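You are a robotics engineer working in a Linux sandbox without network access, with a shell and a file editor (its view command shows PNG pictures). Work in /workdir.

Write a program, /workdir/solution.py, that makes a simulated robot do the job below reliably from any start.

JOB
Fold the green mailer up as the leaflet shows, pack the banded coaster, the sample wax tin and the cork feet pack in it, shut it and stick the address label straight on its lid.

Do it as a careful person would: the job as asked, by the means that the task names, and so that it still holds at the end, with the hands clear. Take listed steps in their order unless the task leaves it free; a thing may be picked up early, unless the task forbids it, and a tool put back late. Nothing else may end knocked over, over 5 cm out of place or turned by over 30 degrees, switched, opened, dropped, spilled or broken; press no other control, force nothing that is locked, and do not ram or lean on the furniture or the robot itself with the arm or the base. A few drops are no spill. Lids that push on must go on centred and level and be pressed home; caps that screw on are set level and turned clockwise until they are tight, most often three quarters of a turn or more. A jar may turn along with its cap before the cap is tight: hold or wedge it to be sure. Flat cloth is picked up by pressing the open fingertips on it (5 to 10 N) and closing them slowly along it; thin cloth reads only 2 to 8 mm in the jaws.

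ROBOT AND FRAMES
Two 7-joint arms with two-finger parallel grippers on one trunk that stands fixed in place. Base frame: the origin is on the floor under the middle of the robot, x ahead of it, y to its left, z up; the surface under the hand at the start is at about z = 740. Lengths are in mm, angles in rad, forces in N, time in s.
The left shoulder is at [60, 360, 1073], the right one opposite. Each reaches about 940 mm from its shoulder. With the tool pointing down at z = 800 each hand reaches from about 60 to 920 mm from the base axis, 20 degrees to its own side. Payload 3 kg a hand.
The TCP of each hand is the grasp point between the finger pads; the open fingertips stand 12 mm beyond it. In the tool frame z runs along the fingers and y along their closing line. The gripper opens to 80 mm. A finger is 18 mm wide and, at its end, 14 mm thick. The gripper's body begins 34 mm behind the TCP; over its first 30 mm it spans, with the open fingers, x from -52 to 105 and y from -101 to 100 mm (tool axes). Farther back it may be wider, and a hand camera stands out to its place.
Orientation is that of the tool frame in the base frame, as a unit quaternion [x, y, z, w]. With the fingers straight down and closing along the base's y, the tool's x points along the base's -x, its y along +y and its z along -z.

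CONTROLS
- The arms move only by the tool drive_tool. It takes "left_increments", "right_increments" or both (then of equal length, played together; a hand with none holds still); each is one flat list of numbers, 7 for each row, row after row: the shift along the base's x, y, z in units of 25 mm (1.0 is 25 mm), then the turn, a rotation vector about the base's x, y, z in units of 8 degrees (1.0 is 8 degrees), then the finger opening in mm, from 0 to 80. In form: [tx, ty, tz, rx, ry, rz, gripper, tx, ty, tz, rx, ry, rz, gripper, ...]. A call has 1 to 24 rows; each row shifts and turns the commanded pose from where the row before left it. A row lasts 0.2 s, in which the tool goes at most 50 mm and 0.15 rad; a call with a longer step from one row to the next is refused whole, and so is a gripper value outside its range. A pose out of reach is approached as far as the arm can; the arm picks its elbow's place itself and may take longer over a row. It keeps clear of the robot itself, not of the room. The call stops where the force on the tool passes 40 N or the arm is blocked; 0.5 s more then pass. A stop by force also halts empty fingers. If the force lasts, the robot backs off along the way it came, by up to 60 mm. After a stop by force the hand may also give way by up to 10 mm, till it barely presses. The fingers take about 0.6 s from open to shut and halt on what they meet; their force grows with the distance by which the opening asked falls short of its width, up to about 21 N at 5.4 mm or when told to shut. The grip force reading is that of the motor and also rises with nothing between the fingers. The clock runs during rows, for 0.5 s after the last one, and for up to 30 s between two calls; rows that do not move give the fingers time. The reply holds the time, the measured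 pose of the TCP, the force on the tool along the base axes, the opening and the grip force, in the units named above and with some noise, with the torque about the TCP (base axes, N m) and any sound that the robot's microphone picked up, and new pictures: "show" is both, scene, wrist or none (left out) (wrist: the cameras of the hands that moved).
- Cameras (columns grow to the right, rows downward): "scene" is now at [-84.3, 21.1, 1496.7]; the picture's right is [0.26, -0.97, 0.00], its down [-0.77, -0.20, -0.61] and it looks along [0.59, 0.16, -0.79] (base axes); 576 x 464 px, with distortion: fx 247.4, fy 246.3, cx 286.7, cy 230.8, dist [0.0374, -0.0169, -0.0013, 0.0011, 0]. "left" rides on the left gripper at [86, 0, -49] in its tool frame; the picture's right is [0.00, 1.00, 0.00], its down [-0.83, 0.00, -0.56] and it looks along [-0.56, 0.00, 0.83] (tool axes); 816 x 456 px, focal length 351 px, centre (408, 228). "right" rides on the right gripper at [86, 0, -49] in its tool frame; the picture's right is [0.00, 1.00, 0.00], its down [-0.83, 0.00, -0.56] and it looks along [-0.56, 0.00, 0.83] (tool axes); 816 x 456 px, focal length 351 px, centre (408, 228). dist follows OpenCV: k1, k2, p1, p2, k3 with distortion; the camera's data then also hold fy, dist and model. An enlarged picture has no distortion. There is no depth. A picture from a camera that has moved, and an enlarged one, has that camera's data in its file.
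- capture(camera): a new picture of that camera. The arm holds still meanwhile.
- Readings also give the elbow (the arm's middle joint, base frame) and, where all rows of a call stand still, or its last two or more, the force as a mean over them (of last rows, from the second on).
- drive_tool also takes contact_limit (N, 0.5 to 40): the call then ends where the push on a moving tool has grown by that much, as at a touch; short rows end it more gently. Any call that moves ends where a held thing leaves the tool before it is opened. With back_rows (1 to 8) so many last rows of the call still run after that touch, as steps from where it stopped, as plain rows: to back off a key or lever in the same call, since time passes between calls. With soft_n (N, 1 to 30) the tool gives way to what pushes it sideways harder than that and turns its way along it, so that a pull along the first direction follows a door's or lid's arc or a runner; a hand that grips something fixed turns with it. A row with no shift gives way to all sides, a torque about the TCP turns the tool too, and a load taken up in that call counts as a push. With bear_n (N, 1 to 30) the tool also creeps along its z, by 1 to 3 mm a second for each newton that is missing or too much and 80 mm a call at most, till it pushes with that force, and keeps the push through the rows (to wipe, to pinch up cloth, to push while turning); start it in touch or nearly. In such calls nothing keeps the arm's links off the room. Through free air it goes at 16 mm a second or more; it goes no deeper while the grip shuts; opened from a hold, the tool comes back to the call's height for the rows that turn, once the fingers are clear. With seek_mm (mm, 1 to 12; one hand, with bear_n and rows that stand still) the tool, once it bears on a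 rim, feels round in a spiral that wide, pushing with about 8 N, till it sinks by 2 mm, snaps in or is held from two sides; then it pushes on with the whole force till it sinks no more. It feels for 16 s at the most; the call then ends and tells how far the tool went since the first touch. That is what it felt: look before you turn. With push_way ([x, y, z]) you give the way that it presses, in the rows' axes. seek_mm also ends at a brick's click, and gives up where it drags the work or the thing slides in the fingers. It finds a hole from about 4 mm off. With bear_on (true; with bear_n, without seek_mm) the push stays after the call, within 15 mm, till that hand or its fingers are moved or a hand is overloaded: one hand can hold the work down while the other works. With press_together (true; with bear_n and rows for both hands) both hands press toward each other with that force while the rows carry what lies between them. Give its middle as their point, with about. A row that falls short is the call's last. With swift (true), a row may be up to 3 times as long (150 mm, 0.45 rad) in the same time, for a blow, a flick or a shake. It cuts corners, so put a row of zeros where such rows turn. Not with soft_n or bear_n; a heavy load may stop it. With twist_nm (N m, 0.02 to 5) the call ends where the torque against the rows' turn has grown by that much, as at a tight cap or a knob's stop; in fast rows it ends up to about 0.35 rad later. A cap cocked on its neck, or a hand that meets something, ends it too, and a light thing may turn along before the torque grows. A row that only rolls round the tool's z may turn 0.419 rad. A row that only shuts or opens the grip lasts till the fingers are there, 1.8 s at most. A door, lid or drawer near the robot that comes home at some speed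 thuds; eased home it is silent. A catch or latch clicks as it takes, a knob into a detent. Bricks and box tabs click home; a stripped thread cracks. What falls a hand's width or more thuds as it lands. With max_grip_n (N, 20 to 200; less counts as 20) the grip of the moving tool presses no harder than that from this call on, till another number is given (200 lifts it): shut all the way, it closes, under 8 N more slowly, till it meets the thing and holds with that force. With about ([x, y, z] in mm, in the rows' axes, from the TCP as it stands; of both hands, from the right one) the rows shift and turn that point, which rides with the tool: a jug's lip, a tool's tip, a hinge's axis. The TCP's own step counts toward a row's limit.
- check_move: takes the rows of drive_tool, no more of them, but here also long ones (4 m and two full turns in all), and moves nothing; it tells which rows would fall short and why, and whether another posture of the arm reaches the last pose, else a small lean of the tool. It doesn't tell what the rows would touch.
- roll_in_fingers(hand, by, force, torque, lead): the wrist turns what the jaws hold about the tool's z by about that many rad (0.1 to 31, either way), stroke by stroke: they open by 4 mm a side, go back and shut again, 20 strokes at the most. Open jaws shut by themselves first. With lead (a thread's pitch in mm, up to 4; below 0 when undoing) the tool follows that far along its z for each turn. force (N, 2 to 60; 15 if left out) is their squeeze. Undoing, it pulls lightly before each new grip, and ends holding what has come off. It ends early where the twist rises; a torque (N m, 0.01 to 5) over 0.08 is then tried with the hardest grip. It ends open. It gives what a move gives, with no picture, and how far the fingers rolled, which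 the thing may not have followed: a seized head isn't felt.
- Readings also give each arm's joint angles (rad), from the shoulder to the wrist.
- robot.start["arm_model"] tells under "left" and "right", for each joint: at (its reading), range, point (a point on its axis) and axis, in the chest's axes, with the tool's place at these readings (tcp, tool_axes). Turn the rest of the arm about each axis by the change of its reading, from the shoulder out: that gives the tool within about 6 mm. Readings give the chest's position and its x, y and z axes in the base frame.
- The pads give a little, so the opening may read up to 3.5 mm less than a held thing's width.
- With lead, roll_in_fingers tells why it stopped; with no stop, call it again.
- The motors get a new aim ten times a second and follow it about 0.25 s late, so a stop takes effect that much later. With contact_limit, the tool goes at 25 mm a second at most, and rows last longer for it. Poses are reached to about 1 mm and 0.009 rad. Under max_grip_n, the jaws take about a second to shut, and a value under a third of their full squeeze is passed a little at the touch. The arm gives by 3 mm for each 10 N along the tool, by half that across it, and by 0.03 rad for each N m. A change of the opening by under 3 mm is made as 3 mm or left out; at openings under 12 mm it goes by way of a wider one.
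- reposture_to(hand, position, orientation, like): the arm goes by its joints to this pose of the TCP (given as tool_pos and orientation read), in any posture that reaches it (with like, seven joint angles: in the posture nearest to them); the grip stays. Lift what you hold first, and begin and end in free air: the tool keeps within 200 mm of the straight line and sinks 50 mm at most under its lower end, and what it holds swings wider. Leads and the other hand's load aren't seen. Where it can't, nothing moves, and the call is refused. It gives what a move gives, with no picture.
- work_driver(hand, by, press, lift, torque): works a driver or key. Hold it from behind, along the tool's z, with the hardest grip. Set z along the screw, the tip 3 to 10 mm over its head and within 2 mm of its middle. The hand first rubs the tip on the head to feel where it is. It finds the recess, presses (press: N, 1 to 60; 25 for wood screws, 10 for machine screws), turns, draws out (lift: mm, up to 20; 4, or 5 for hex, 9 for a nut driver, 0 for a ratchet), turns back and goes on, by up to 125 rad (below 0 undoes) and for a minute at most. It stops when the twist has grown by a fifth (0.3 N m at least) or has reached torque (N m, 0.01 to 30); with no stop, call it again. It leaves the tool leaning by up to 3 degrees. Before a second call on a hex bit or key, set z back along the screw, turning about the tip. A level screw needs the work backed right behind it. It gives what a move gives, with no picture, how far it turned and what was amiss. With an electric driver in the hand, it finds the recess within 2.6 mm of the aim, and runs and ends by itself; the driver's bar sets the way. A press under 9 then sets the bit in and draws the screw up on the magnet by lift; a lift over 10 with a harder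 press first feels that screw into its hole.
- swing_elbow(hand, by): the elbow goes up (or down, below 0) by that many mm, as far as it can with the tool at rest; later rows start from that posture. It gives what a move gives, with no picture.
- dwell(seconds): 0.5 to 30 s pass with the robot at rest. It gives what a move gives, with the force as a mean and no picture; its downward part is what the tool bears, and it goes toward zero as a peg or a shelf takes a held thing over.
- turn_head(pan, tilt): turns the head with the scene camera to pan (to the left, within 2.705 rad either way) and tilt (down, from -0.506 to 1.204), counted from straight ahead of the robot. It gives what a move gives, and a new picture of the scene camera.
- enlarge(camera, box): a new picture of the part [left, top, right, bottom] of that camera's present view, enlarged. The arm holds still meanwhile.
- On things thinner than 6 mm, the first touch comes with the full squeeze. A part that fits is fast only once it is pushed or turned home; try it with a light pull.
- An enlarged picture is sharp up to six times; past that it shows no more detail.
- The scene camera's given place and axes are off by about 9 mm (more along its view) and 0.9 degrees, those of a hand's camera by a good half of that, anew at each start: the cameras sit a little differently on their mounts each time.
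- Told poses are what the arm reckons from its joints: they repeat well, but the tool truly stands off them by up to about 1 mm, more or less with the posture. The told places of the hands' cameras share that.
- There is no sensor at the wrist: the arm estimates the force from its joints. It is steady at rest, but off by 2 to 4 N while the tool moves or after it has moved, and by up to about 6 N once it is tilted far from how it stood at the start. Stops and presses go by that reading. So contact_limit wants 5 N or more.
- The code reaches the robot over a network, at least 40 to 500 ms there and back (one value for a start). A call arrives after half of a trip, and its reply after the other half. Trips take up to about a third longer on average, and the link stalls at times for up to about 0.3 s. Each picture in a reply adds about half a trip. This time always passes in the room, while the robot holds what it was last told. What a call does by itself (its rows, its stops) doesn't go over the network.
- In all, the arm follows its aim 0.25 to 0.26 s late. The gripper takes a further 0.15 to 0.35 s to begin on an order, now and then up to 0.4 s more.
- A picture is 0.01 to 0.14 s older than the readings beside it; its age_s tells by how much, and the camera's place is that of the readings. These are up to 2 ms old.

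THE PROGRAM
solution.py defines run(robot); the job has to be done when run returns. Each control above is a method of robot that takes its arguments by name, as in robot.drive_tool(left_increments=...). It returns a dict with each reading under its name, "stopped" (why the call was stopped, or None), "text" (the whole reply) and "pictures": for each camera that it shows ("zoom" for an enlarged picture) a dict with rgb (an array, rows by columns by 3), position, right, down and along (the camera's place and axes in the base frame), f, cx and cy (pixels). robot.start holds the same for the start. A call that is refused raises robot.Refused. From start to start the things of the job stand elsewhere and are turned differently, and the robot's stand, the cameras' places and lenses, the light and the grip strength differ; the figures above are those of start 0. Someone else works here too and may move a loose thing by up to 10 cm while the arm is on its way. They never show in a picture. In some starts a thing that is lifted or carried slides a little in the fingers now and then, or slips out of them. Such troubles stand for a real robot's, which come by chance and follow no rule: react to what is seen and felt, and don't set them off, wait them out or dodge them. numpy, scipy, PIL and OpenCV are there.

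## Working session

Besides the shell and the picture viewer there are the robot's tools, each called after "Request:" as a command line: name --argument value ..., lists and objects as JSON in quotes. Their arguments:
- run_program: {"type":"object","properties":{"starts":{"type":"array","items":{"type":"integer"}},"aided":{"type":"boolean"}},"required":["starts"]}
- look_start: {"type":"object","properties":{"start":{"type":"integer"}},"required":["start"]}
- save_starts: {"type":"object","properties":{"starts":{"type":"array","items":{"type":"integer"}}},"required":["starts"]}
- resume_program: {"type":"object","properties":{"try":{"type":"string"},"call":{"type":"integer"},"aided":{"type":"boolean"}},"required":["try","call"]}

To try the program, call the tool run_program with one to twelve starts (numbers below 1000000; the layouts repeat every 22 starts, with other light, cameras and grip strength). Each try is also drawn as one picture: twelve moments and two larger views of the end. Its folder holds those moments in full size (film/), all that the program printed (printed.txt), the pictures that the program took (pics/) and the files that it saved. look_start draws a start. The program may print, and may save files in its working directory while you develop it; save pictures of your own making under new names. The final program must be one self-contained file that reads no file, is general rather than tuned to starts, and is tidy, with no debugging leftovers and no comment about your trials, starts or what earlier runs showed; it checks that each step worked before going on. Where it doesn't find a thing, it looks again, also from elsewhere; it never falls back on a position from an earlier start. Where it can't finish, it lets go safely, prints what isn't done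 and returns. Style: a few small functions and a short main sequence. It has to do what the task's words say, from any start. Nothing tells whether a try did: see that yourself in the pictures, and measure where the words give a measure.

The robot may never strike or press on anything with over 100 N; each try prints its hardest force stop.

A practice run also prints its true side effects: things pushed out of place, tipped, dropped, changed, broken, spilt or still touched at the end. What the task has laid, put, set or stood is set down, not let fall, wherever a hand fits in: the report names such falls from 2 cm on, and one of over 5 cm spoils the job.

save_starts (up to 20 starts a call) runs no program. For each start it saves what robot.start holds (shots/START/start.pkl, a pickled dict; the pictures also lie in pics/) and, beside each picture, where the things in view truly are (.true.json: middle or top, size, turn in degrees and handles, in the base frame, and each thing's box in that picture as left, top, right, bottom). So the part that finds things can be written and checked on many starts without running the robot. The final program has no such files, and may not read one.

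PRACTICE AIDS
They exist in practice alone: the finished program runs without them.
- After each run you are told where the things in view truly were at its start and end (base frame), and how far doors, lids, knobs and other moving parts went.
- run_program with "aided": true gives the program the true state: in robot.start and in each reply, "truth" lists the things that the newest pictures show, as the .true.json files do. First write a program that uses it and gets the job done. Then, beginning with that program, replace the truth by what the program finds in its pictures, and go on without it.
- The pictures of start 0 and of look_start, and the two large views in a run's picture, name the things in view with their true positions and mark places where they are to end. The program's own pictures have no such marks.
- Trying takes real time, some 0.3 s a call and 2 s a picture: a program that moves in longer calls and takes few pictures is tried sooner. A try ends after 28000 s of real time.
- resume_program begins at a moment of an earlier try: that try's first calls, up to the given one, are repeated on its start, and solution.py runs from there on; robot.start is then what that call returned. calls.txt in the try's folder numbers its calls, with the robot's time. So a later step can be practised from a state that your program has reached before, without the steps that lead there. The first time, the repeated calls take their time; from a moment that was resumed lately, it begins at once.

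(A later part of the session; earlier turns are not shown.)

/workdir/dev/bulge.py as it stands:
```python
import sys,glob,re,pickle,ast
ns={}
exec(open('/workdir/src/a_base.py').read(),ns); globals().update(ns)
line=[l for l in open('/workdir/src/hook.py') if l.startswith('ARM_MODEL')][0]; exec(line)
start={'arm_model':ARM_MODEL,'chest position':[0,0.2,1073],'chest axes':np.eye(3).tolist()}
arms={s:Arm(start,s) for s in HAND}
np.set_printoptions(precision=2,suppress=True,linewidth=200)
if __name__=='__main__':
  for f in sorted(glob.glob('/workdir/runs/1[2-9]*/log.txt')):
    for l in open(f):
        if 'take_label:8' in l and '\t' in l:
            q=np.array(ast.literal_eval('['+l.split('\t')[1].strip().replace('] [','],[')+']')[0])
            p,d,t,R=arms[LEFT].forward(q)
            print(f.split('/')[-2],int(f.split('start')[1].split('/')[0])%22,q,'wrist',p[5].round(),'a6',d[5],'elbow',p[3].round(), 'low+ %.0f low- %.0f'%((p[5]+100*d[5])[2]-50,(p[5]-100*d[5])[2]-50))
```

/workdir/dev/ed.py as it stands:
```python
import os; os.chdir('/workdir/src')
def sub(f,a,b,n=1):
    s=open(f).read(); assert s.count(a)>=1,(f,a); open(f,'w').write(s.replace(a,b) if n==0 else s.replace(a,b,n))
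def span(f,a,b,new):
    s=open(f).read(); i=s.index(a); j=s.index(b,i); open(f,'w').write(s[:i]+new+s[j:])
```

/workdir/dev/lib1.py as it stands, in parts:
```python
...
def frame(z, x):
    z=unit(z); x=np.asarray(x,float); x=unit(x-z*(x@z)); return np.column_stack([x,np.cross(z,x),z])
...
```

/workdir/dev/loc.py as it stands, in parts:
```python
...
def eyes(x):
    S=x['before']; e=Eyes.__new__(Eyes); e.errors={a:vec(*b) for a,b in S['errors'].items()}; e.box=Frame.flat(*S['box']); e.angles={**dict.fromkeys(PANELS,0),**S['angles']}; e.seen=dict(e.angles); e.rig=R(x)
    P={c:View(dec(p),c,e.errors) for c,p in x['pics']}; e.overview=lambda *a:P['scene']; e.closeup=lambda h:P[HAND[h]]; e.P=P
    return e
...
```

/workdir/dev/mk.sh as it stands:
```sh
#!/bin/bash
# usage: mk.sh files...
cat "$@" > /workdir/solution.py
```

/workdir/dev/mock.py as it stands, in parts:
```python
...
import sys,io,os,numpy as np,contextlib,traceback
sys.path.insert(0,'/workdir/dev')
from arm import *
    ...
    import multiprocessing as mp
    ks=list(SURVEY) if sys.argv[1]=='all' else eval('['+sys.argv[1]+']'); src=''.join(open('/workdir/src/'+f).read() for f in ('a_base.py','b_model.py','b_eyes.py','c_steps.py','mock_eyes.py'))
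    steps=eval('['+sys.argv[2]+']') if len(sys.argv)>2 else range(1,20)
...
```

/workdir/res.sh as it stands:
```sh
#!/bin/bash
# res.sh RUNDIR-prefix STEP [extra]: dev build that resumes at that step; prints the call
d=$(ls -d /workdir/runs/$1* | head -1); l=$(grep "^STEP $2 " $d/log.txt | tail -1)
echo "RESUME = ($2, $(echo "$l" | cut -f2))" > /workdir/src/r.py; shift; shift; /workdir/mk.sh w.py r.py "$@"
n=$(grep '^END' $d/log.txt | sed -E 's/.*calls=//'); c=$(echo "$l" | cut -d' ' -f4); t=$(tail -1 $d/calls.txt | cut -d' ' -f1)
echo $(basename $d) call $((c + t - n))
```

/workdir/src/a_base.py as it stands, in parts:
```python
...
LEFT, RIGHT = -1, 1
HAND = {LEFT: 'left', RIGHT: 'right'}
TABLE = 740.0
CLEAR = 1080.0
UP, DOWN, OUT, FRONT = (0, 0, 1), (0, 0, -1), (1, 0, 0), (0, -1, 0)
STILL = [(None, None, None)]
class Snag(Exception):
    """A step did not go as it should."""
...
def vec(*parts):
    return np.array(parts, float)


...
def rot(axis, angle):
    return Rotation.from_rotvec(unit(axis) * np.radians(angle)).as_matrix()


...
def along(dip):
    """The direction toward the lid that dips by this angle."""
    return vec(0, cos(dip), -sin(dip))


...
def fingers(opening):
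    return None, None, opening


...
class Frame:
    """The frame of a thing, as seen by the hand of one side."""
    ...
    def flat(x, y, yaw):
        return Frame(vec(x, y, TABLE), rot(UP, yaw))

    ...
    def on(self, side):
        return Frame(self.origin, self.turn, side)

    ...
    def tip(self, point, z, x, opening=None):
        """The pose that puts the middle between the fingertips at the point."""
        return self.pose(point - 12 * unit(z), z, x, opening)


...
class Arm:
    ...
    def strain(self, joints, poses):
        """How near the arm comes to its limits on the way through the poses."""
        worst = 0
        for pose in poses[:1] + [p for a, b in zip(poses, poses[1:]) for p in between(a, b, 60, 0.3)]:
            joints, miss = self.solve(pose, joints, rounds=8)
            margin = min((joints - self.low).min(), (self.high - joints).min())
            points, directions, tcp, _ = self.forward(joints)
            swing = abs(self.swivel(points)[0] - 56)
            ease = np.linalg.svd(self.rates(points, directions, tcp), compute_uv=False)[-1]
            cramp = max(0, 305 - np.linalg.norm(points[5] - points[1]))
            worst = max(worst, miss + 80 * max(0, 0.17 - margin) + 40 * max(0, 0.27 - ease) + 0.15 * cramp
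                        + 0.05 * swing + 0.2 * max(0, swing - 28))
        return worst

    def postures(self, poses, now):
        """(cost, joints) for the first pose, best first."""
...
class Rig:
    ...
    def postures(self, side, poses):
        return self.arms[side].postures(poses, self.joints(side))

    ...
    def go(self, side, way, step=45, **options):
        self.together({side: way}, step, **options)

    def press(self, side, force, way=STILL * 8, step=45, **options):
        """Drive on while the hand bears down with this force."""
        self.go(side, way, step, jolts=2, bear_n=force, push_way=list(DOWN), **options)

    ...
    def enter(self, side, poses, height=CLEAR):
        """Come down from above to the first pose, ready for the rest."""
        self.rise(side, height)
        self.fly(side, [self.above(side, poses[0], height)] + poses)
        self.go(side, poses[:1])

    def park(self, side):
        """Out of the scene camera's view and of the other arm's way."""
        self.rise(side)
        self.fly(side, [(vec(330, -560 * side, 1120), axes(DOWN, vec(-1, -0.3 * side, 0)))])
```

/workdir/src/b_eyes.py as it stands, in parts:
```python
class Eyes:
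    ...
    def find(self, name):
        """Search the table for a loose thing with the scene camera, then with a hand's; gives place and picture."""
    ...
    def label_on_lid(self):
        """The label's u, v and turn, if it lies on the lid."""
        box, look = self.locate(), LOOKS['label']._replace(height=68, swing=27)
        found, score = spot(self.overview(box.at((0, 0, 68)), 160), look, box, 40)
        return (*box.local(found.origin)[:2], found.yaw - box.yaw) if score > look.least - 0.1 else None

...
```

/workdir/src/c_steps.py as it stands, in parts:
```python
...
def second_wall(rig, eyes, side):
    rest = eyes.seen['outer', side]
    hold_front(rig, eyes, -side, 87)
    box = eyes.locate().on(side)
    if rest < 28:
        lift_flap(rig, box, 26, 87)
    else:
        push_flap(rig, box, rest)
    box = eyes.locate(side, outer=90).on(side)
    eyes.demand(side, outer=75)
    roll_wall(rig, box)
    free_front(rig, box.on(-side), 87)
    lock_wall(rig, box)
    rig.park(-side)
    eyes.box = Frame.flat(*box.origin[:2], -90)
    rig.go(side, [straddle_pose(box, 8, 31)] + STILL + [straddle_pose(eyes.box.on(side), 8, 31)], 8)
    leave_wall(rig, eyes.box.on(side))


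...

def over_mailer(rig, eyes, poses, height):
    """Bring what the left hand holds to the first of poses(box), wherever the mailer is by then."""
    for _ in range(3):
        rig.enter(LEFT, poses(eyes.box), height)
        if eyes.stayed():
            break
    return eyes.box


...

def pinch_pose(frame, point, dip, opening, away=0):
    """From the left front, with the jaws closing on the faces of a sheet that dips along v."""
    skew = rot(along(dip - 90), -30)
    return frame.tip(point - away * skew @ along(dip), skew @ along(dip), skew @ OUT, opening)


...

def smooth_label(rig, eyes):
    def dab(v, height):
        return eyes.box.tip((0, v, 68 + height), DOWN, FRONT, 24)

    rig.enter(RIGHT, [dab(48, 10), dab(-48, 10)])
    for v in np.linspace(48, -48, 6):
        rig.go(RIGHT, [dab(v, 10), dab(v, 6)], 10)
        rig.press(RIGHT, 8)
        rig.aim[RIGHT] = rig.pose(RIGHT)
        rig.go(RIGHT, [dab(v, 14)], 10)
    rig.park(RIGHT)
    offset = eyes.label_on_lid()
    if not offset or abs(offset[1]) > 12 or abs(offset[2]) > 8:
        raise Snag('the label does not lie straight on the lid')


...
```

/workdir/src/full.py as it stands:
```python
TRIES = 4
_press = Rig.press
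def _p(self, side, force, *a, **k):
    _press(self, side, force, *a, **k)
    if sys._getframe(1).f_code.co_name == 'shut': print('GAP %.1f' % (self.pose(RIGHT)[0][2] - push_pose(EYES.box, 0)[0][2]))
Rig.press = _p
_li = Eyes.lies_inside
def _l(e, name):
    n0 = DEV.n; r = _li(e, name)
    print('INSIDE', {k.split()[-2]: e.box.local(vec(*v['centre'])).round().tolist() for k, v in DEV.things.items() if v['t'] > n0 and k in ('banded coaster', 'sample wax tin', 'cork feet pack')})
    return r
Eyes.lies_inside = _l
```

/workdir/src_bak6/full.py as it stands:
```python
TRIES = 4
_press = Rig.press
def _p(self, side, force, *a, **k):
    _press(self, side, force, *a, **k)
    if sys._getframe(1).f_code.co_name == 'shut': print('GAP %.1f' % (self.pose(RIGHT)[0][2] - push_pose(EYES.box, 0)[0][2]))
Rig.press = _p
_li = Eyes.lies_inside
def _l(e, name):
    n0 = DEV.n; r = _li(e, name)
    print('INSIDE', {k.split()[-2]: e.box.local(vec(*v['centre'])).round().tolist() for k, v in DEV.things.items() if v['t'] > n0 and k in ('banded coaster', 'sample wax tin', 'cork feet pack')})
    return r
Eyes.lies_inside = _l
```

```bash
cd /workdir; cat > /tmp/e2.py <<'EOF'
import sys; sys.path.insert(0,'/workdir/dev')
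from ed import *
sub('a_base.py', '''            worst = max(worst, miss + 80 * max(0, 0.17 - margin) + 40 * max(0, 0.27 - ease) + 0.15 * cramp
                        + 0.05 * swing + 0.2 * max(0, swing - 28))''', '''            sag = max(0, TABLE + 135 - (points[5] - 100 * directions[5])[2])  # of the bulge beside the wrist
            worst = max(worst, miss + 80 * max(0, 0.17 - margin) + 40 * max(0, 0.27 - ease) + 0.15 * cramp
                        + 0.05 * swing + 0.2 * max(0, swing - 28) + 0.6 * sag)''')
sub('a_base.py', '"""How near the arm comes to its limits on the way through the poses."""', '"""How near the arm comes to its limits and to the table on the way through the poses."""')
sub('c_steps.py', '''def over_mailer(rig, eyes, poses, height):
    """Bring what the left hand holds to the first of poses(box), wherever the mailer is by then."""
    for _ in range(3):
        rig.enter(LEFT, poses(eyes.box), height)''', '''def over_mailer(rig, eyes, poses, height, side=LEFT):
    """Bring what the hand holds to the first of poses(box), wherever the mailer is by then."""
    for _ in range(3):
        rig.enter(side, poses(eyes.box), height)''')
span('c_steps.py', 'def pinch_pose(', 'def smooth_label', '''Pinch = namedtuple('Pinch', 'side dip skew')


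def pinch_pose(frame, pinch, point, dip, opening, away=0):
    """From the front and askew, with the jaws closing on the faces of a sheet that dips along v."""
    skew = rot(along(dip - 90), pinch.skew)
    return frame.on(pinch.side).tip(point - away * skew @ along(dip), skew @ along(dip), -skew @ OUT, opening)


def peel_poses(feeder, pinch):
    """Up to the end that stands out of the feeder, and away with it."""
    stages = (0, 36, 40), (0, 36, 0), (15, 0, 0), (50, 0, 0), (150, 0, 0)
    return [pinch_pose(feeder, pinch, vec(0, -45 + min(8, height / 6), 80 + height), pinch.dip, opening, away)
            for height, opening, away in stages]


def label_pose(box, pinch, slope, height=0, opening=0, back=0):
    """The label's far end at the back of the lid, and its near end in the fingers."""
    chord = 102 - max(0, 46 - slope) ** 2 / 400
    return pinch_pose(box, pinch, (0, 57 - back, 69 + height) - chord * along(slope), 52, opening)


def lay_poses(box, pinch):
    return [label_pose(box, pinch, 59, 50), label_pose(box, pinch, 12)]


def take_label(rig, eyes):
    """Peel it off with the hand and at the slant that suit best; gives that pinch."""
    def cost(pinch):
        poses = peel_poses(feeder, pinch)
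        return (rig.cost(pinch.side, poses[-1:] + poses[:2]) + rig.cost(pinch.side, lay_poses(eyes.box, pinch)) / 2
                + 0.15 * pinch.dip + 0.1 * abs(pinch.skew - 30) + 3 * pinch.side)

    feeder, _ = eyes.find('label')
    pinch = min(map(Pinch._make, product(HAND, (38, 45, 52), (22, 30, 45))), key=cost)
    poses = peel_poses(feeder, pinch)
    rig.enter(pinch.side, poses[:2])
    rig.go(pinch.side, poses[1:2], 10)
    rig.go(pinch.side, [fingers(0)] + STILL)
    rig.go(pinch.side, poses[2:4], 6)
    rig.go(pinch.side, poses[4:], 15)
    return pinch


def lay_label(rig, eyes, pinch):
    """Touch the far end down, lay the rest toward the front and let go while the other hand holds it."""
    side = pinch.side
    box = over_mailer(rig, eyes, lambda box: lay_poses(box, pinch), CLEAR, side)
    rig.go(side, [label_pose(box, pinch, 59, 10)], 20)
    rig.go(side, [label_pose(box, pinch, slope) for slope in (59, 54, 46, 36, 26, 18, 13)], 5)
    rig.enter(-side, [box.on(-side).tip((15, 40, 79), (-0.6, -0.3, -1), OUT, 0)])
    rig.press(-side, 6, bear_on=True)
    rig.go(side, [label_pose(box, pinch, 13, 0, 6), label_pose(box, pinch, 13, 5, 16)] + STILL
           + [label_pose(box, pinch, 13, 5, 16, 35)], 3)
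    rig.park(side)
    rig.park(-side)


def stick_label(rig, eyes):
    if not eyes.label_on_lid():
        lay_label(rig, eyes, take_label(rig, eyes))
    if not eyes.label_on_lid():
        raise Snag('the label is not on the lid')


''')
EOF
python3 /tmp/e2.py; cat > dev/bulge2.py <<'EOF'
import sys,time; sys.path.insert(0,'/workdir/dev')
from bulge import *
for f in 'b_model.py b_eyes.py c_steps.py'.split(): exec(open('/workdir/src/'+f).read(),ns)
globals().update(ns)
L=[(408,-210,-100),(426,-325,-77),(445,-299,-97),(555,-417,-112),(443,-344,-120),(499,-471,-102),(444,-345,-95),(499,-301,-59),(443,-393,-124),(516,-326,-77),(526,-386,-77),(530,-404,-113),(570,-490,-120),(570,-490,-65),(430,-490,-120),(430,-490,-65),(430,-420,-65)]
now={LEFT:vec(-2.447, 1.335, 2.285, 2.501, -0.848, 1.768, -0.073),RIGHT:vec(0.466, -1.115, -0.794, 2.532, -0.696, 1.567, -0.243)}
def c(side,poses):
    f=arms[side].postures(poses,now[side]); return f[0][0] if f else np.inf
for b in ((500,0,-90),(488,-80,-86),(490,95,-94)):
    print(b,{(s,k):round(float(c(s,lay_poses(Frame.flat(*b),Pinch(s,0,k)))),1) for s in HAND for k in (22,30,45)})
for k,p in enumerate(L):
    t=time.time(); r=[]
    for pinch in map(Pinch._make, product(HAND, (38, 45, 52), (22, 30, 45))):
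        poses=peel_poses(Frame.flat(*p),pinch); x=c(pinch.side,poses[-1:]+poses[:2])
        r.append((round(float(x+0.15*(pinch.dip-38)+0.1*abs(pinch.skew-30)+3*pinch.side+3),1),tuple(pinch)))
    print(k,p,sorted(r)[:4],'%.1fs'%(time.time()-t))
EOF
python3 dev/bulge2.py
```

```text
(500, 0, -90) {(-1, 22): 1.9, (-1, 30): 1.9, (-1, 45): 30.7, (1, 22): 2.3, (1, 30): 2.3, (1, 45): 14.9}
(488, -80, -86) {(-1, 22): 2.2, (-1, 30): 2.2, (-1, 45): 25.9, (1, 22): 2.0, (1, 30): 2.3, (1, 45): 3.5}
(490, 95, -94) {(-1, 22): 1.6, (-1, 30): 2.1, (-1, 45): 23.6, (1, 22): 2.5, (1, 30): 2.5, (1, 45): 15.3}
0 (408, -210, -100) [(3.4, (-1, 38, 22)), (3.5, (-1, 45, 30)), (4.4, (-1, 45, 22)), (4.6, (-1, 52, 30))] 2.8s
1 (426, -325, -77) [(3.1, (-1, 38, 30)), (4.0, (-1, 38, 22)), (4.2, (-1, 45, 30)), (5.0, (-1, 45, 22))] 2.6s
2 (445, -299, -97) [(2.8, (-1, 38, 30)), (3.7, (-1, 38, 22)), (3.9, (-1, 45, 30)), (4.7, (-1, 45, 22))] 2.7s
3 (555, -417, -112) [(7.5, (-1, 45, 45)), (7.7, (-1, 52, 45)), (12.2, (1, 52, 22)), (12.3, (1, 45, 30))] 2.8s
4 (443, -344, -120) [(4.8, (-1, 45, 22)), (5.4, (-1, 38, 22)), (5.9, (-1, 52, 22)), (6.8, (-1, 52, 30))] 2.8s
5 (499, -471, -102) [(11.6, (1, 45, 22)), (13.5, (1, 52, 45)), (13.9, (1, 38, 45)), (14.2, (1, 45, 45))] 2.4s
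6 (444, -345, -95) [(3.0, (-1, 38, 30)), (3.9, (-1, 38, 22)), (4.1, (-1, 45, 30)), (4.9, (-1, 45, 22))] 2.5s
7 (499, -301, -59) [(3.2, (-1, 38, 30)), (4.1, (-1, 38, 22)), (4.2, (-1, 45, 30)), (5.1, (-1, 45, 22))] 2.3s
8 (443, -393, -124) [(6.9, (-1, 38, 22)), (7.0, (-1, 45, 22)), (7.6, (-1, 52, 45)), (13.5, (-1, 38, 30))] 2.7s
9 (516, -326, -77) [(3.1, (-1, 38, 30)), (4.0, (-1, 38, 22)), (4.2, (-1, 45, 30)), (5.0, (-1, 45, 22))] 2.3s
10 (526, -386, -77) [(4.3, (-1, 38, 30)), (4.5, (-1, 45, 30)), (5.4, (-1, 38, 22)), (5.6, (-1, 52, 30))] 2.6s
11 (530, -404, -113) [(7.6, (-1, 52, 45)), (9.6, (-1, 45, 22)), (12.6, (1, 52, 22)), (13.0, (-1, 38, 22))] 2.8s
12 (570, -490, -120) [(10.0, (1, 45, 30)), (12.0, (1, 52, 22)), (12.4, (1, 45, 45)), (13.5, (1, 52, 45))] 3.1s
13 (570, -490, -65) [(7.3, (1, 38, 30)), (8.1, (1, 38, 22)), (8.4, (1, 45, 30)), (9.0, (1, 38, 45))] 2.8s
14 (430, -490, -120) [(8.2, (-1, 52, 45)), (9.1, (-1, 45, 45)), (14.5, (-1, 45, 22)), (23.0, (1, 45, 45))] 2.9s
15 (430, -490, -65) [(7.1, (1, 38, 30)), (8.1, (1, 45, 30)), (8.8, (1, 38, 45)), (9.2, (1, 52, 30))] 2.8s
16 (430, -420, -65) [(8.0, (-1, 52, 45)), (8.6, (-1, 45, 30)), (8.6, (-1, 52, 30)), (8.7, (1, 38, 45))] 2.5s
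```

```bash
cd /workdir; sed -i 's/(22,30,45)/(6,14,22,30,38)/; s/(22, 30, 45)/(6, 14, 22, 30, 38)/' dev/bulge2.py; python3 dev/bulge2.py
```

```text
(500, 0, -90) {(-1, 6): 2.1, (-1, 14): 2.0, (-1, 22): 1.9, (-1, 30): 1.9, (-1, 38): 9.5, (1, 6): 2.6, (1, 14): 2.3, (1, 22): 2.3, (1, 30): 2.3, (1, 38): 8.0}
(488, -80, -86) {(-1, 6): 2.4, (-1, 14): 2.3, (-1, 22): 2.2, (-1, 30): 2.2, (-1, 38): 5.5, (1, 6): 2.1, (1, 14): 2.0, (1, 22): 2.0, (1, 30): 2.3, (1, 38): 3.9}
(490, 95, -94) {(-1, 6): 1.7, (-1, 14): 1.6, (-1, 22): 1.6, (-1, 30): 2.1, (-1, 38): 10.3, (1, 6): 2.5, (1, 14): 2.5, (1, 22): 2.5, (1, 30): 2.5, (1, 38): 4.3}
0 (408, -210, -100) [(3.4, (-1, 38, 22)), (3.5, (-1, 45, 30)), (4.2, (-1, 38, 14)), (4.4, (-1, 45, 22))] 4.5s
1 (426, -325, -77) [(3.1, (-1, 38, 30)), (3.8, (-1, 38, 38)), (4.0, (-1, 38, 22)), (4.2, (-1, 45, 30))] 4.8s
2 (445, -299, -97) [(2.8, (-1, 38, 30)), (3.7, (-1, 38, 22)), (3.9, (-1, 45, 30)), (4.6, (-1, 38, 14))] 4.8s
3 (555, -417, -112) [(7.7, (-1, 45, 14)), (8.3, (-1, 38, 6)), (9.2, (-1, 45, 6)), (9.4, (-1, 45, 38))] 4.7s
4 (443, -344, -120) [(4.5, (-1, 38, 14)), (4.8, (-1, 45, 22)), (5.4, (-1, 38, 6)), (5.4, (-1, 38, 22))] 4.4s
5 (499, -471, -102) [(11.6, (1, 45, 22)), (16.6, (-1, 52, 30)), (16.7, (1, 38, 30)), (18.8, (1, 45, 30))] 4.4s
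6 (444, -345, -95) [(3.0, (-1, 38, 30)), (3.9, (-1, 38, 22)), (4.1, (-1, 45, 30)), (4.7, (-1, 38, 38))] 4.1s
7 (499, -301, -59) [(3.2, (-1, 38, 30)), (3.9, (-1, 38, 38)), (4.1, (-1, 38, 22)), (4.2, (-1, 45, 30))] 3.8s
8 (443, -393, -124) [(4.7, (-1, 38, 14)), (5.6, (-1, 38, 6)), (5.8, (-1, 45, 14)), (6.7, (-1, 45, 6))] 4.4s
9 (516, -326, -77) [(3.1, (-1, 38, 30)), (4.0, (-1, 38, 22)), (4.2, (-1, 45, 30)), (4.7, (-1, 38, 38))] 3.8s
10 (526, -386, -77) [(4.3, (-1, 38, 30)), (4.5, (-1, 45, 30)), (5.4, (-1, 38, 22)), (5.6, (-1, 52, 30))] 3.8s
11 (530, -404, -113) [(5.8, (-1, 38, 6)), (6.0, (-1, 45, 14)), (6.2, (-1, 38, 14)), (6.9, (-1, 45, 6))] 3.6s
12 (570, -490, -120) [(10.0, (1, 45, 30)), (10.5, (1, 45, 6)), (10.8, (1, 52, 14)), (11.6, (1, 52, 6))] 4.3s
13 (570, -490, -65) [(7.3, (1, 38, 30)), (8.1, (1, 38, 22)), (8.2, (1, 38, 38)), (8.4, (1, 45, 30))] 4.7s
14 (430, -490, -120) [(8.8, (-1, 45, 14)), (9.7, (-1, 52, 38)), (10.7, (-1, 38, 6)), (10.8, (-1, 45, 6))] 4.7s
15 (430, -490, -65) [(7.1, (1, 38, 30)), (8.0, (1, 38, 38)), (8.1, (1, 45, 30)), (9.0, (1, 45, 38))] 4.9s
16 (430, -420, -65) [(5.7, (-1, 45, 38)), (6.5, (-1, 52, 38)), (8.6, (-1, 45, 30)), (8.6, (-1, 52, 30))] 4.4s
```

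```bash
cd /workdir; cat > /tmp/e3.py <<'EOF'
import sys; sys.path.insert(0,'/workdir/dev')
from ed import *
sub('c_steps.py', '''        return (rig.cost(pinch.side, poses[-1:] + poses[:2]) + rig.cost(pinch.side, lay_poses(eyes.box, pinch)) / 2
                + 0.15 * pinch.dip + 0.1 * abs(pinch.skew - 30) + 3 * pinch.side)''', '''        return rig.cost(pinch.side, poses[-1:] + poses[:2]) + 0.15 * pinch.dip - 0.1 * pinch.skew + 3 * pinch.side''')
sub('c_steps.py', '(38, 45, 52), (22, 30, 45)', '(38, 45, 52), (14, 22, 30)')
sub('c_steps.py', '''def lay_poses(box, pinch):
    return [label_pose(box, pinch, 59, 50), label_pose(box, pinch, 12)]


''', '')
sub('c_steps.py', "lambda box: lay_poses(box, pinch), CLEAR, side)", "lambda box: [label_pose(box, pinch, 59, 50), label_pose(box, pinch, 12)], CLEAR, side)")
sub('c_steps.py', "    if rest < 28:\n", "    if rest < 18:\n")
EOF
python3 /tmp/e3.py; cat >> src/full.py <<'EOF'
_take = take_label
def take_label(rig, eyes):
    p = _take(rig, eyes); print('PINCH', tuple(p)); return p
EOF
cat > src/t.py <<'EOF'
WATCH = ('take_label', 'lay_label'); ZOOM = ('lay_label',)
EOF
./res.sh 145_start179 13 full.py t.py
```

```text
145_start179 call 412
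```

```bash
cd /workdir; ls; wc -l src/*.py; cat mk.sh res.sh log.sh mock.sh
```

```text
__pycache__
dev
log.sh
mk.sh
mock.sh
pics
res.sh
runs
shots
solution.py
src
src_bak1
src_bak2
src_bak3
src_bak4
src_bak5
src_bak6
start0
  346 src/a_base.py
  189 src/b_eyes.py
  310 src/b_model.py
  800 src/c_steps.py
   15 src/full.py
  144 src/hook.py
   62 src/mock_eyes.py
    1 src/r.py
    1 src/t.py
   15 src/truth_eyes.py
    2 src/w.py
 1885 total
#!/bin/bash
# usage: mk.sh [extra files]  (dev build);  mk.sh final
cd /workdir/src
if [ "$1" = final ]; then cat a_base.py b_model.py b_eyes.py c_steps.py > /workdir/solution.py; else cat a_base.py b_model.py b_eyes.py c_steps.py hook.py "$@" > /workdir/solution.py; fi
python3 -m py_compile /workdir/solution.py
#!/bin/bash
# res.sh RUNDIR-prefix STEP [extra]: dev build that resumes at that step; prints the call
d=$(ls -d /workdir/runs/$1* | head -1); l=$(grep "^STEP $2 " $d/log.txt | tail -1)
echo "RESUME = ($2, $(echo "$l" | cut -f2))" > /workdir/src/r.py; shift; shift; /workdir/mk.sh w.py r.py "$@"
n=$(grep '^END' $d/log.txt | sed -E 's/.*calls=//'); c=$(echo "$l" | cut -d' ' -f4); t=$(tail -1 $d/calls.txt | cut -d' ' -f1)
echo $(basename $d) call $((c + t - n))
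#!/bin/bash
# log.sh [n-th last runs] [width] [pattern]
for d in $(ls -d /workdir/runs/* | tail -${1:-1}); do echo $d; grep -v '^~' $d/log.txt | cut -f1 | grep -E "${3:-.}" | sed -E 's/prepare_side/prep/g; s/raise_walls/rw/g; s/first_wall/w1/g; s/second_wall/w2/g; s/crease_/c_/g' | cut -c1-${2:-200}; done
#!/bin/bash
# mock.sh layouts|all steps
OMP_NUM_THREADS=1 python3 /workdir/dev/mock.py "${1:-all}" $2 | sed -E 's/prepare_side\/?//g; s/raise_walls\/?//g; s/first_wall\/?//g; s/second_wall\/?//g; s/crease_/c_/g' | grep -v '^$'
```

```bash
cd /workdir; cat src/a_base.py
```

```text
"""Fold the green mailer, pack it, shut it and stick the label on.

Lengths are in mm and angles in degrees. The mailer's frame has its origin under the middle of
the base, u to the robot's right, v toward the lid and z up. Most steps are written for the
right hand and are mirrored in u for the left one. A pose is (TCP, tool axes, finger opening).
"""
import re
from collections import namedtuple
from contextlib import suppress
from functools import lru_cache
from itertools import product

import cv2
import numpy as np
from scipy.spatial.transform import Rotation

LEFT, RIGHT = -1, 1
HAND = {LEFT: 'left', RIGHT: 'right'}
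TABLE = 740.0
CLEAR = 1080.0
UP, DOWN, OUT, FRONT = (0, 0, 1), (0, 0, -1), (1, 0, 0), (0, -1, 0)
STILL = [(None, None, None)]


class Snag(Exception):
    """A step did not go as it should."""


# ---------------------------------------------------------------- geometry

def vec(*parts):
    return np.array(parts, float)


def unit(v):
    return np.asarray(v, float) / np.linalg.norm(v)


def sin(angle):
    return np.sin(np.radians(angle))


def cos(angle):
    return np.cos(np.radians(angle))


def rot(axis, angle):
    return Rotation.from_rotvec(unit(axis) * np.radians(angle)).as_matrix()


def axes(z, x):
    """Tool axes with the fingers along z and the camera on the side of x."""
    z = unit(z)
    x = unit(x - z * np.dot(x, z))
    return np.column_stack([x, np.cross(z, x), z])


def along(dip):
    """The direction toward the lid that dips by this angle."""
    return vec(0, cos(dip), -sin(dip))


def lean(angle):
    """The direction of a tool that leans outward from the vertical."""
    return vec(-sin(angle), 0, -cos(angle))


def fingers(opening):
    return None, None, opening


def raised(pose, height, opening=None):
    return pose[0] + vec(0, 0, height), pose[1], pose[2] if opening is None else opening


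def between(start, end, step, turn):
    """Poses after start up to end, at most a step and a turn (rad) apart."""
    shift = end[0] - start[0]
    spin = Rotation.from_matrix(end[1] @ start[1].T).as_rotvec()
    count = max(1, int(np.ceil(max(np.linalg.norm(shift) / step, np.linalg.norm(spin) / turn))))
    return [(start[0] + shift * k / count, Rotation.from_rotvec(spin * k / count).as_matrix() @ start[1])
            for k in range(1, count + 1)]


class Frame:
    """The frame of a thing, as seen by the hand of one side."""

    def __init__(self, origin, turn, side=RIGHT):
        self.origin, self.turn, self.side = origin, turn, side
        self.axes = turn @ np.diag([side, 1, 1])
        self.yaw = np.degrees(np.arctan2(turn[1, 0], turn[0, 0]))

    @staticmethod
    def flat(x, y, yaw):
        return Frame(vec(x, y, TABLE), rot(UP, yaw))

    def moved(self, shift, turn=0):
        return Frame(self.at(shift), self.turn @ rot(UP, turn), self.side)

    def on(self, side):
        return Frame(self.origin, self.turn, side)

    def tipped(self, angle, pivot):
        """With this side raised, turned about the line u = pivot on the table."""
        spin, point = rot(-self.side * self.turn[:, 1], angle), self.at((pivot, 0, 0))
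        return Frame(point + spin @ (self.origin - point), spin @ self.turn, self.side)

    def at(self, point):
        return self.origin + np.asarray(point, float) @ self.axes.T

    def local(self, point):
        return (point - self.origin) @ self.axes

    def pose(self, point, z, x, opening=None):
        return self.at(point), axes(self.axes @ z, self.axes @ x), opening

    def tip(self, point, z, x, opening=None):
        """The pose that puts the middle between the fingertips at the point."""
        return self.pose(point - 12 * unit(z), z, x, opening)


# ---------------------------------------------------------------- the robot

class Arm:
    """Kinematics of one arm, to choose the posture in which a step begins."""

    def __init__(self, start, side):
        model, chest = start['arm_model'][HAND[side]], vec(*start['chest position'])
        turn = np.array(start['chest axes']).T
        self.side, self.zero = side, vec(*model['at'])
        self.points = np.array(model['point']) @ turn.T + chest
        self.axes = np.array([unit(turn @ axis) for axis in model['axis']])
        self.low, self.high = (np.array(model['range']) + (0.08, -0.08)).T
        self.tcp = turn @ model['tcp'] + chest
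        self.tool = Rotation.from_matrix(turn @ np.array(model['tool_axes']).T).as_matrix()

    def forward(self, joints):
        turn, shift, points, directions = np.eye(3), np.zeros(3), [], []
        spins = Rotation.from_rotvec(self.axes * (joints - self.zero)[:, None]).as_matrix()
        for point, axis, spin in zip(self.points, self.axes, spins):
            points.append(turn @ point + shift)
            directions.append(turn @ axis)
            shift, turn = shift + turn @ (point - spin @ point), turn @ spin
        return np.array(points), np.array(directions), turn @ self.tcp + shift, turn @ self.tool

    @staticmethod
    def rates(points, directions, tcp):
        return np.vstack([np.cross(directions, tcp - points).T / 300, directions.T])

    def swivel(self, points):
        """How far the elbow is swung outward, and the axis of that swing."""
        axis, elbow = unit(points[5] - points[1]), points[3] - points[1]
        out = unit(np.cross(axis, UP))
        return np.degrees(np.arctan2(self.side * elbow @ out, elbow @ np.cross(out, axis))), axis

    def solve(self, pose, joints, swivel=None, rounds=60):
        """Joints near the given ones for the pose, and by how much they miss it."""
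        for _ in range(rounds):
            points, directions, tcp, tool = self.forward(joints)
            error = np.r_[(pose[0] - tcp) / 300, Rotation.from_matrix(pose[1] @ tool.T).as_rotvec()]
            rates = self.rates(points, directions, tcp)
            if swivel is not None:
                now, axis = self.swivel(points)
                error = np.r_[error, 0.1 * np.radians(swivel - now)]
                rates = np.vstack([rates, 0.1 * self.side * np.r_[directions[:3] @ axis, 0, 0, 0, 0]])
            step = rates.T @ np.linalg.solve(rates @ rates.T + 1e-4 * np.eye(len(error)), error)
            joints = np.clip(joints + step / max(1, abs(step).max() / 0.3), self.low, self.high)
            if abs(step).max() < 1e-3:
                break
        return joints, 300 * np.linalg.norm(error)

    def strain(self, joints, poses):
        """How near the arm comes to its limits and to the table on the way through the poses."""
        worst = 0
        for pose in poses[:1] + [p for a, b in zip(poses, poses[1:]) for p in between(a, b, 60, 0.3)]:
            joints, miss = self.solve(pose, joints, rounds=8)
            margin = min((joints - self.low).min(), (self.high - joints).min())
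            points, directions, tcp, _ = self.forward(joints)
            swing = abs(self.swivel(points)[0] - 56)
            ease = np.linalg.svd(self.rates(points, directions, tcp), compute_uv=False)[-1]
            cramp = max(0, 305 - np.linalg.norm(points[5] - points[1]))
            sag = max(0, TABLE + 135 - (points[5] - 100 * directions[5])[2])  # of the bulge beside the wrist
            worst = max(worst, miss + 80 * max(0, 0.17 - margin) + 40 * max(0, 0.27 - ease) + 0.15 * cramp
                        + 0.05 * swing + 0.2 * max(0, swing - 28) + 0.6 * sag)
        return worst

    def postures(self, poses, now):
        """(cost, joints) for the first pose, best first."""
        found = []
        for roll in (-2.4, 0.6):
            joints = vec(-0.9, 0.9, 1.7, 2.2, -0.95, 1.3, roll)
            for swivel in (50, 35, 20, 65, 80, 95):
                joints, miss = self.solve(poses[0], joints, swivel)
                twin = joints * (1, -1, 1, 1, 1, 1, 1) - np.pi * np.sign(joints) * (1, 0, 1, 0, 0, 0, 0)
                for option in (joints, twin):
                    if miss < 3 and (self.low <= option).all() and (option <= self.high).all() \
                            and (option[1] > 0 or now[1] < -0.3):
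                        found.append((self.strain(option, poses) + abs(option - now)[:3].max(), option))
        return sorted(found, key=lambda item: item[0])


class Rig:
    """The two arms, driven through poses in the base frame."""

    def __init__(self, robot):
        self.robot, self.state = robot, robot.start
        self.arms = {side: Arm(robot.start, side) for side in HAND}
        self.aim = {side: self.pose(side) for side in HAND}
        self.opening = {side: min(80.0, self.width(side)) for side in HAND}
        self.holding = {side: False for side in HAND}
        self.clicks, self.source, self.begun = 0, None, set()

    def pose(self, side):
        return (vec(*self.state[HAND[side] + '_tool_pos']),
                Rotation.from_quat(self.state[HAND[side] + '_orientation']).as_matrix())

    def width(self, side):
        return self.state[HAND[side] + '_grip_width']

    def force(self, side):
        return np.linalg.norm(self.state[HAND[side] + '_contact_force'])

    def joints(self, side):
        return vec(*self.state[HAND[side] + '_joint angles'])

    def postures(self, side, poses):
        return self.arms[side].postures(poses, self.joints(side))

    def cost(self, side, poses):
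        found = self.postures(side, poses)
        return found[0][0] if found else np.inf

    def plan(self, side, way, step, turn):
        """The way cut into poses that are one row apart."""
        poses = [(*self.aim[side], self.opening[side])]
        for pose in way:
            goal = [old if new is None else new for old, new in zip(poses[-1], pose)]
            poses += [(*part, goal[2]) for part in between(poses[-1], goal, step, turn)]
        return poses[1:]

    def rows(self, side, poses):
        rows = []
        for position, tool, opening in poses:
            spin = Rotation.from_matrix(tool @ self.aim[side][1].T).as_rotvec(degrees=True)
            rows += [*(position - self.aim[side][0]) / 25, *spin / 8, opening]
            self.aim[side], self.opening[side] = (position, tool), opening
            self.holding[side] &= opening == 0
            if side == LEFT and opening:
                self.source = None
        return [float(number) for number in rows]

    def drive(self, rows, jolts=0, **options):
        """One call; the rest of its rows still run after so many stops by force."""
        self.state = self.robot.drive_tool(**rows, **options)
        self.clicks += str(self.state.get('heard')).count('click')
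        jolt = re.search(r'row (\d+) .* the force on the tool', self.state['stopped'] or '')
        if jolt and jolts:
            self.drive({name: part[7 * (int(jolt[1]) - 1):] for name, part in rows.items()}, jolts - 1, **options)

    def together(self, ways, step=45, turn=0.14, **options):
        """Drive each hand through its poses; None in a pose leaves that part as it is."""
        plans = {side: self.plan(side, way, step, turn) for side, way in ways.items()}
        count = max(map(len, plans.values()))
        plans = {side: poses + poses[-1:] * (count - len(poses)) for side, poses in plans.items()}
        for first in range(0, count, 24):
            self.drive({HAND[side] + '_increments': self.rows(side, poses[first:first + 24])
                        for side, poses in plans.items()}, **options)
            if self.state['stopped']:
                self.aim.update({side: self.pose(side) for side in plans})
                freed = re.search(r'row (\d+) \((\w+) hand\): the held thing left', self.state['stopped'])
                if not freed or self.holding[LEFT if freed[2] == 'left' else RIGHT]:
                    raise Snag('a move was stopped: %s' % self.state['stopped'])
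                rest = {side: poses[first + int(freed[1]) - 1:] for side, poses in plans.items()}
                return self.together(rest, step, turn, **options)
        for side in plans:
            miss = np.linalg.norm(self.pose(side)[0] - self.aim[side][0])
            if miss > 16 or (miss > 3 and self.force(side) < 6):
                self.aim[side] = self.pose(side)

    def go(self, side, way, step=45, **options):
        self.together({side: way}, step, **options)

    def press(self, side, force, way=STILL * 8, step=45, **options):
        """Drive on while the hand bears down with this force."""
        self.go(side, way, step, jolts=2, bear_n=force, push_way=list(DOWN), **options)

    def feel(self, side, way):
        """Drive slowly, and only until the hand touches something."""
        with suppress(Snag):
            self.go(side, way, 5, contact_limit=8)

    def wait(self, seconds):
        self.state = self.robot.dwell(seconds=seconds)

    def above(self, side, pose, height):
        """The pose brought up to this height, and nearer to the shoulder if that is out of reach."""
        position = vec(*pose[0][:2], max(height, pose[0][2]))
        wrist = position - 210 * pose[1][:, 2] - self.arms[side].points[1]
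        excess = max(0, np.linalg.norm(wrist) - 765)
        return position - 1.1 * excess * unit(wrist * (1, 1, 0)), pose[1], None

    def rise(self, side, height=CLEAR):
        if self.pose(side)[0][2] < height - 5:
            self.aim[side] = self.pose(side)
            self.go(side, [self.above(side, self.aim[side], height)])

    def reposture(self, side, poses):
        """Go by the joints to the first pose, in the posture that best suits the rest."""
        position, tool = poses[0][:2]
        for _, joints in self.postures(side, poses)[:5]:
            try:
                self.state = self.robot.reposture_to(
                    hand=HAND[side], position=position.tolist(), like=joints.tolist(),
                    orientation=Rotation.from_matrix(tool).as_quat().tolist())
            except self.robot.Refused:
                continue
            self.aim[side] = self.pose(side) if self.state['stopped'] else (position, tool)
            if self.state['stopped']:
                raise Snag('a move was stopped: %s' % self.state['stopped'])
            return True
        return False

    def fly(self, side, poses):
        """The same; where the robot finds no way, roll the wrist and go straight there first."""
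        if self.reposture(side, poses):
            return
        if not self.postures(side, poses):
            raise Snag('the %s arm cannot reach its place' % HAND[side])
        arm, joints = self.arms[side], self.joints(side)
        roll = (self.postures(side, poses)[0][1] - joints) * (0, 0, 0, 0, 0, 0, 1)
        self.go(side, [(None, arm.forward(joints + share * roll)[3], None) for share in (0.5, 1)]
                + [(*poses[0][:2], None)], 30)
        self.reposture(side, poses)

    def enter(self, side, poses, height=CLEAR):
        """Come down from above to the first pose, ready for the rest."""
        self.rise(side, height)
        self.fly(side, [self.above(side, poses[0], height)] + poses)
        self.go(side, poses[:1])

    def park(self, side):
        """Out of the scene camera's view and of the other arm's way."""
        self.rise(side)
        self.fly(side, [(vec(330, -560 * side, 1120), axes(DOWN, vec(-1, -0.3 * side, 0)))])
```

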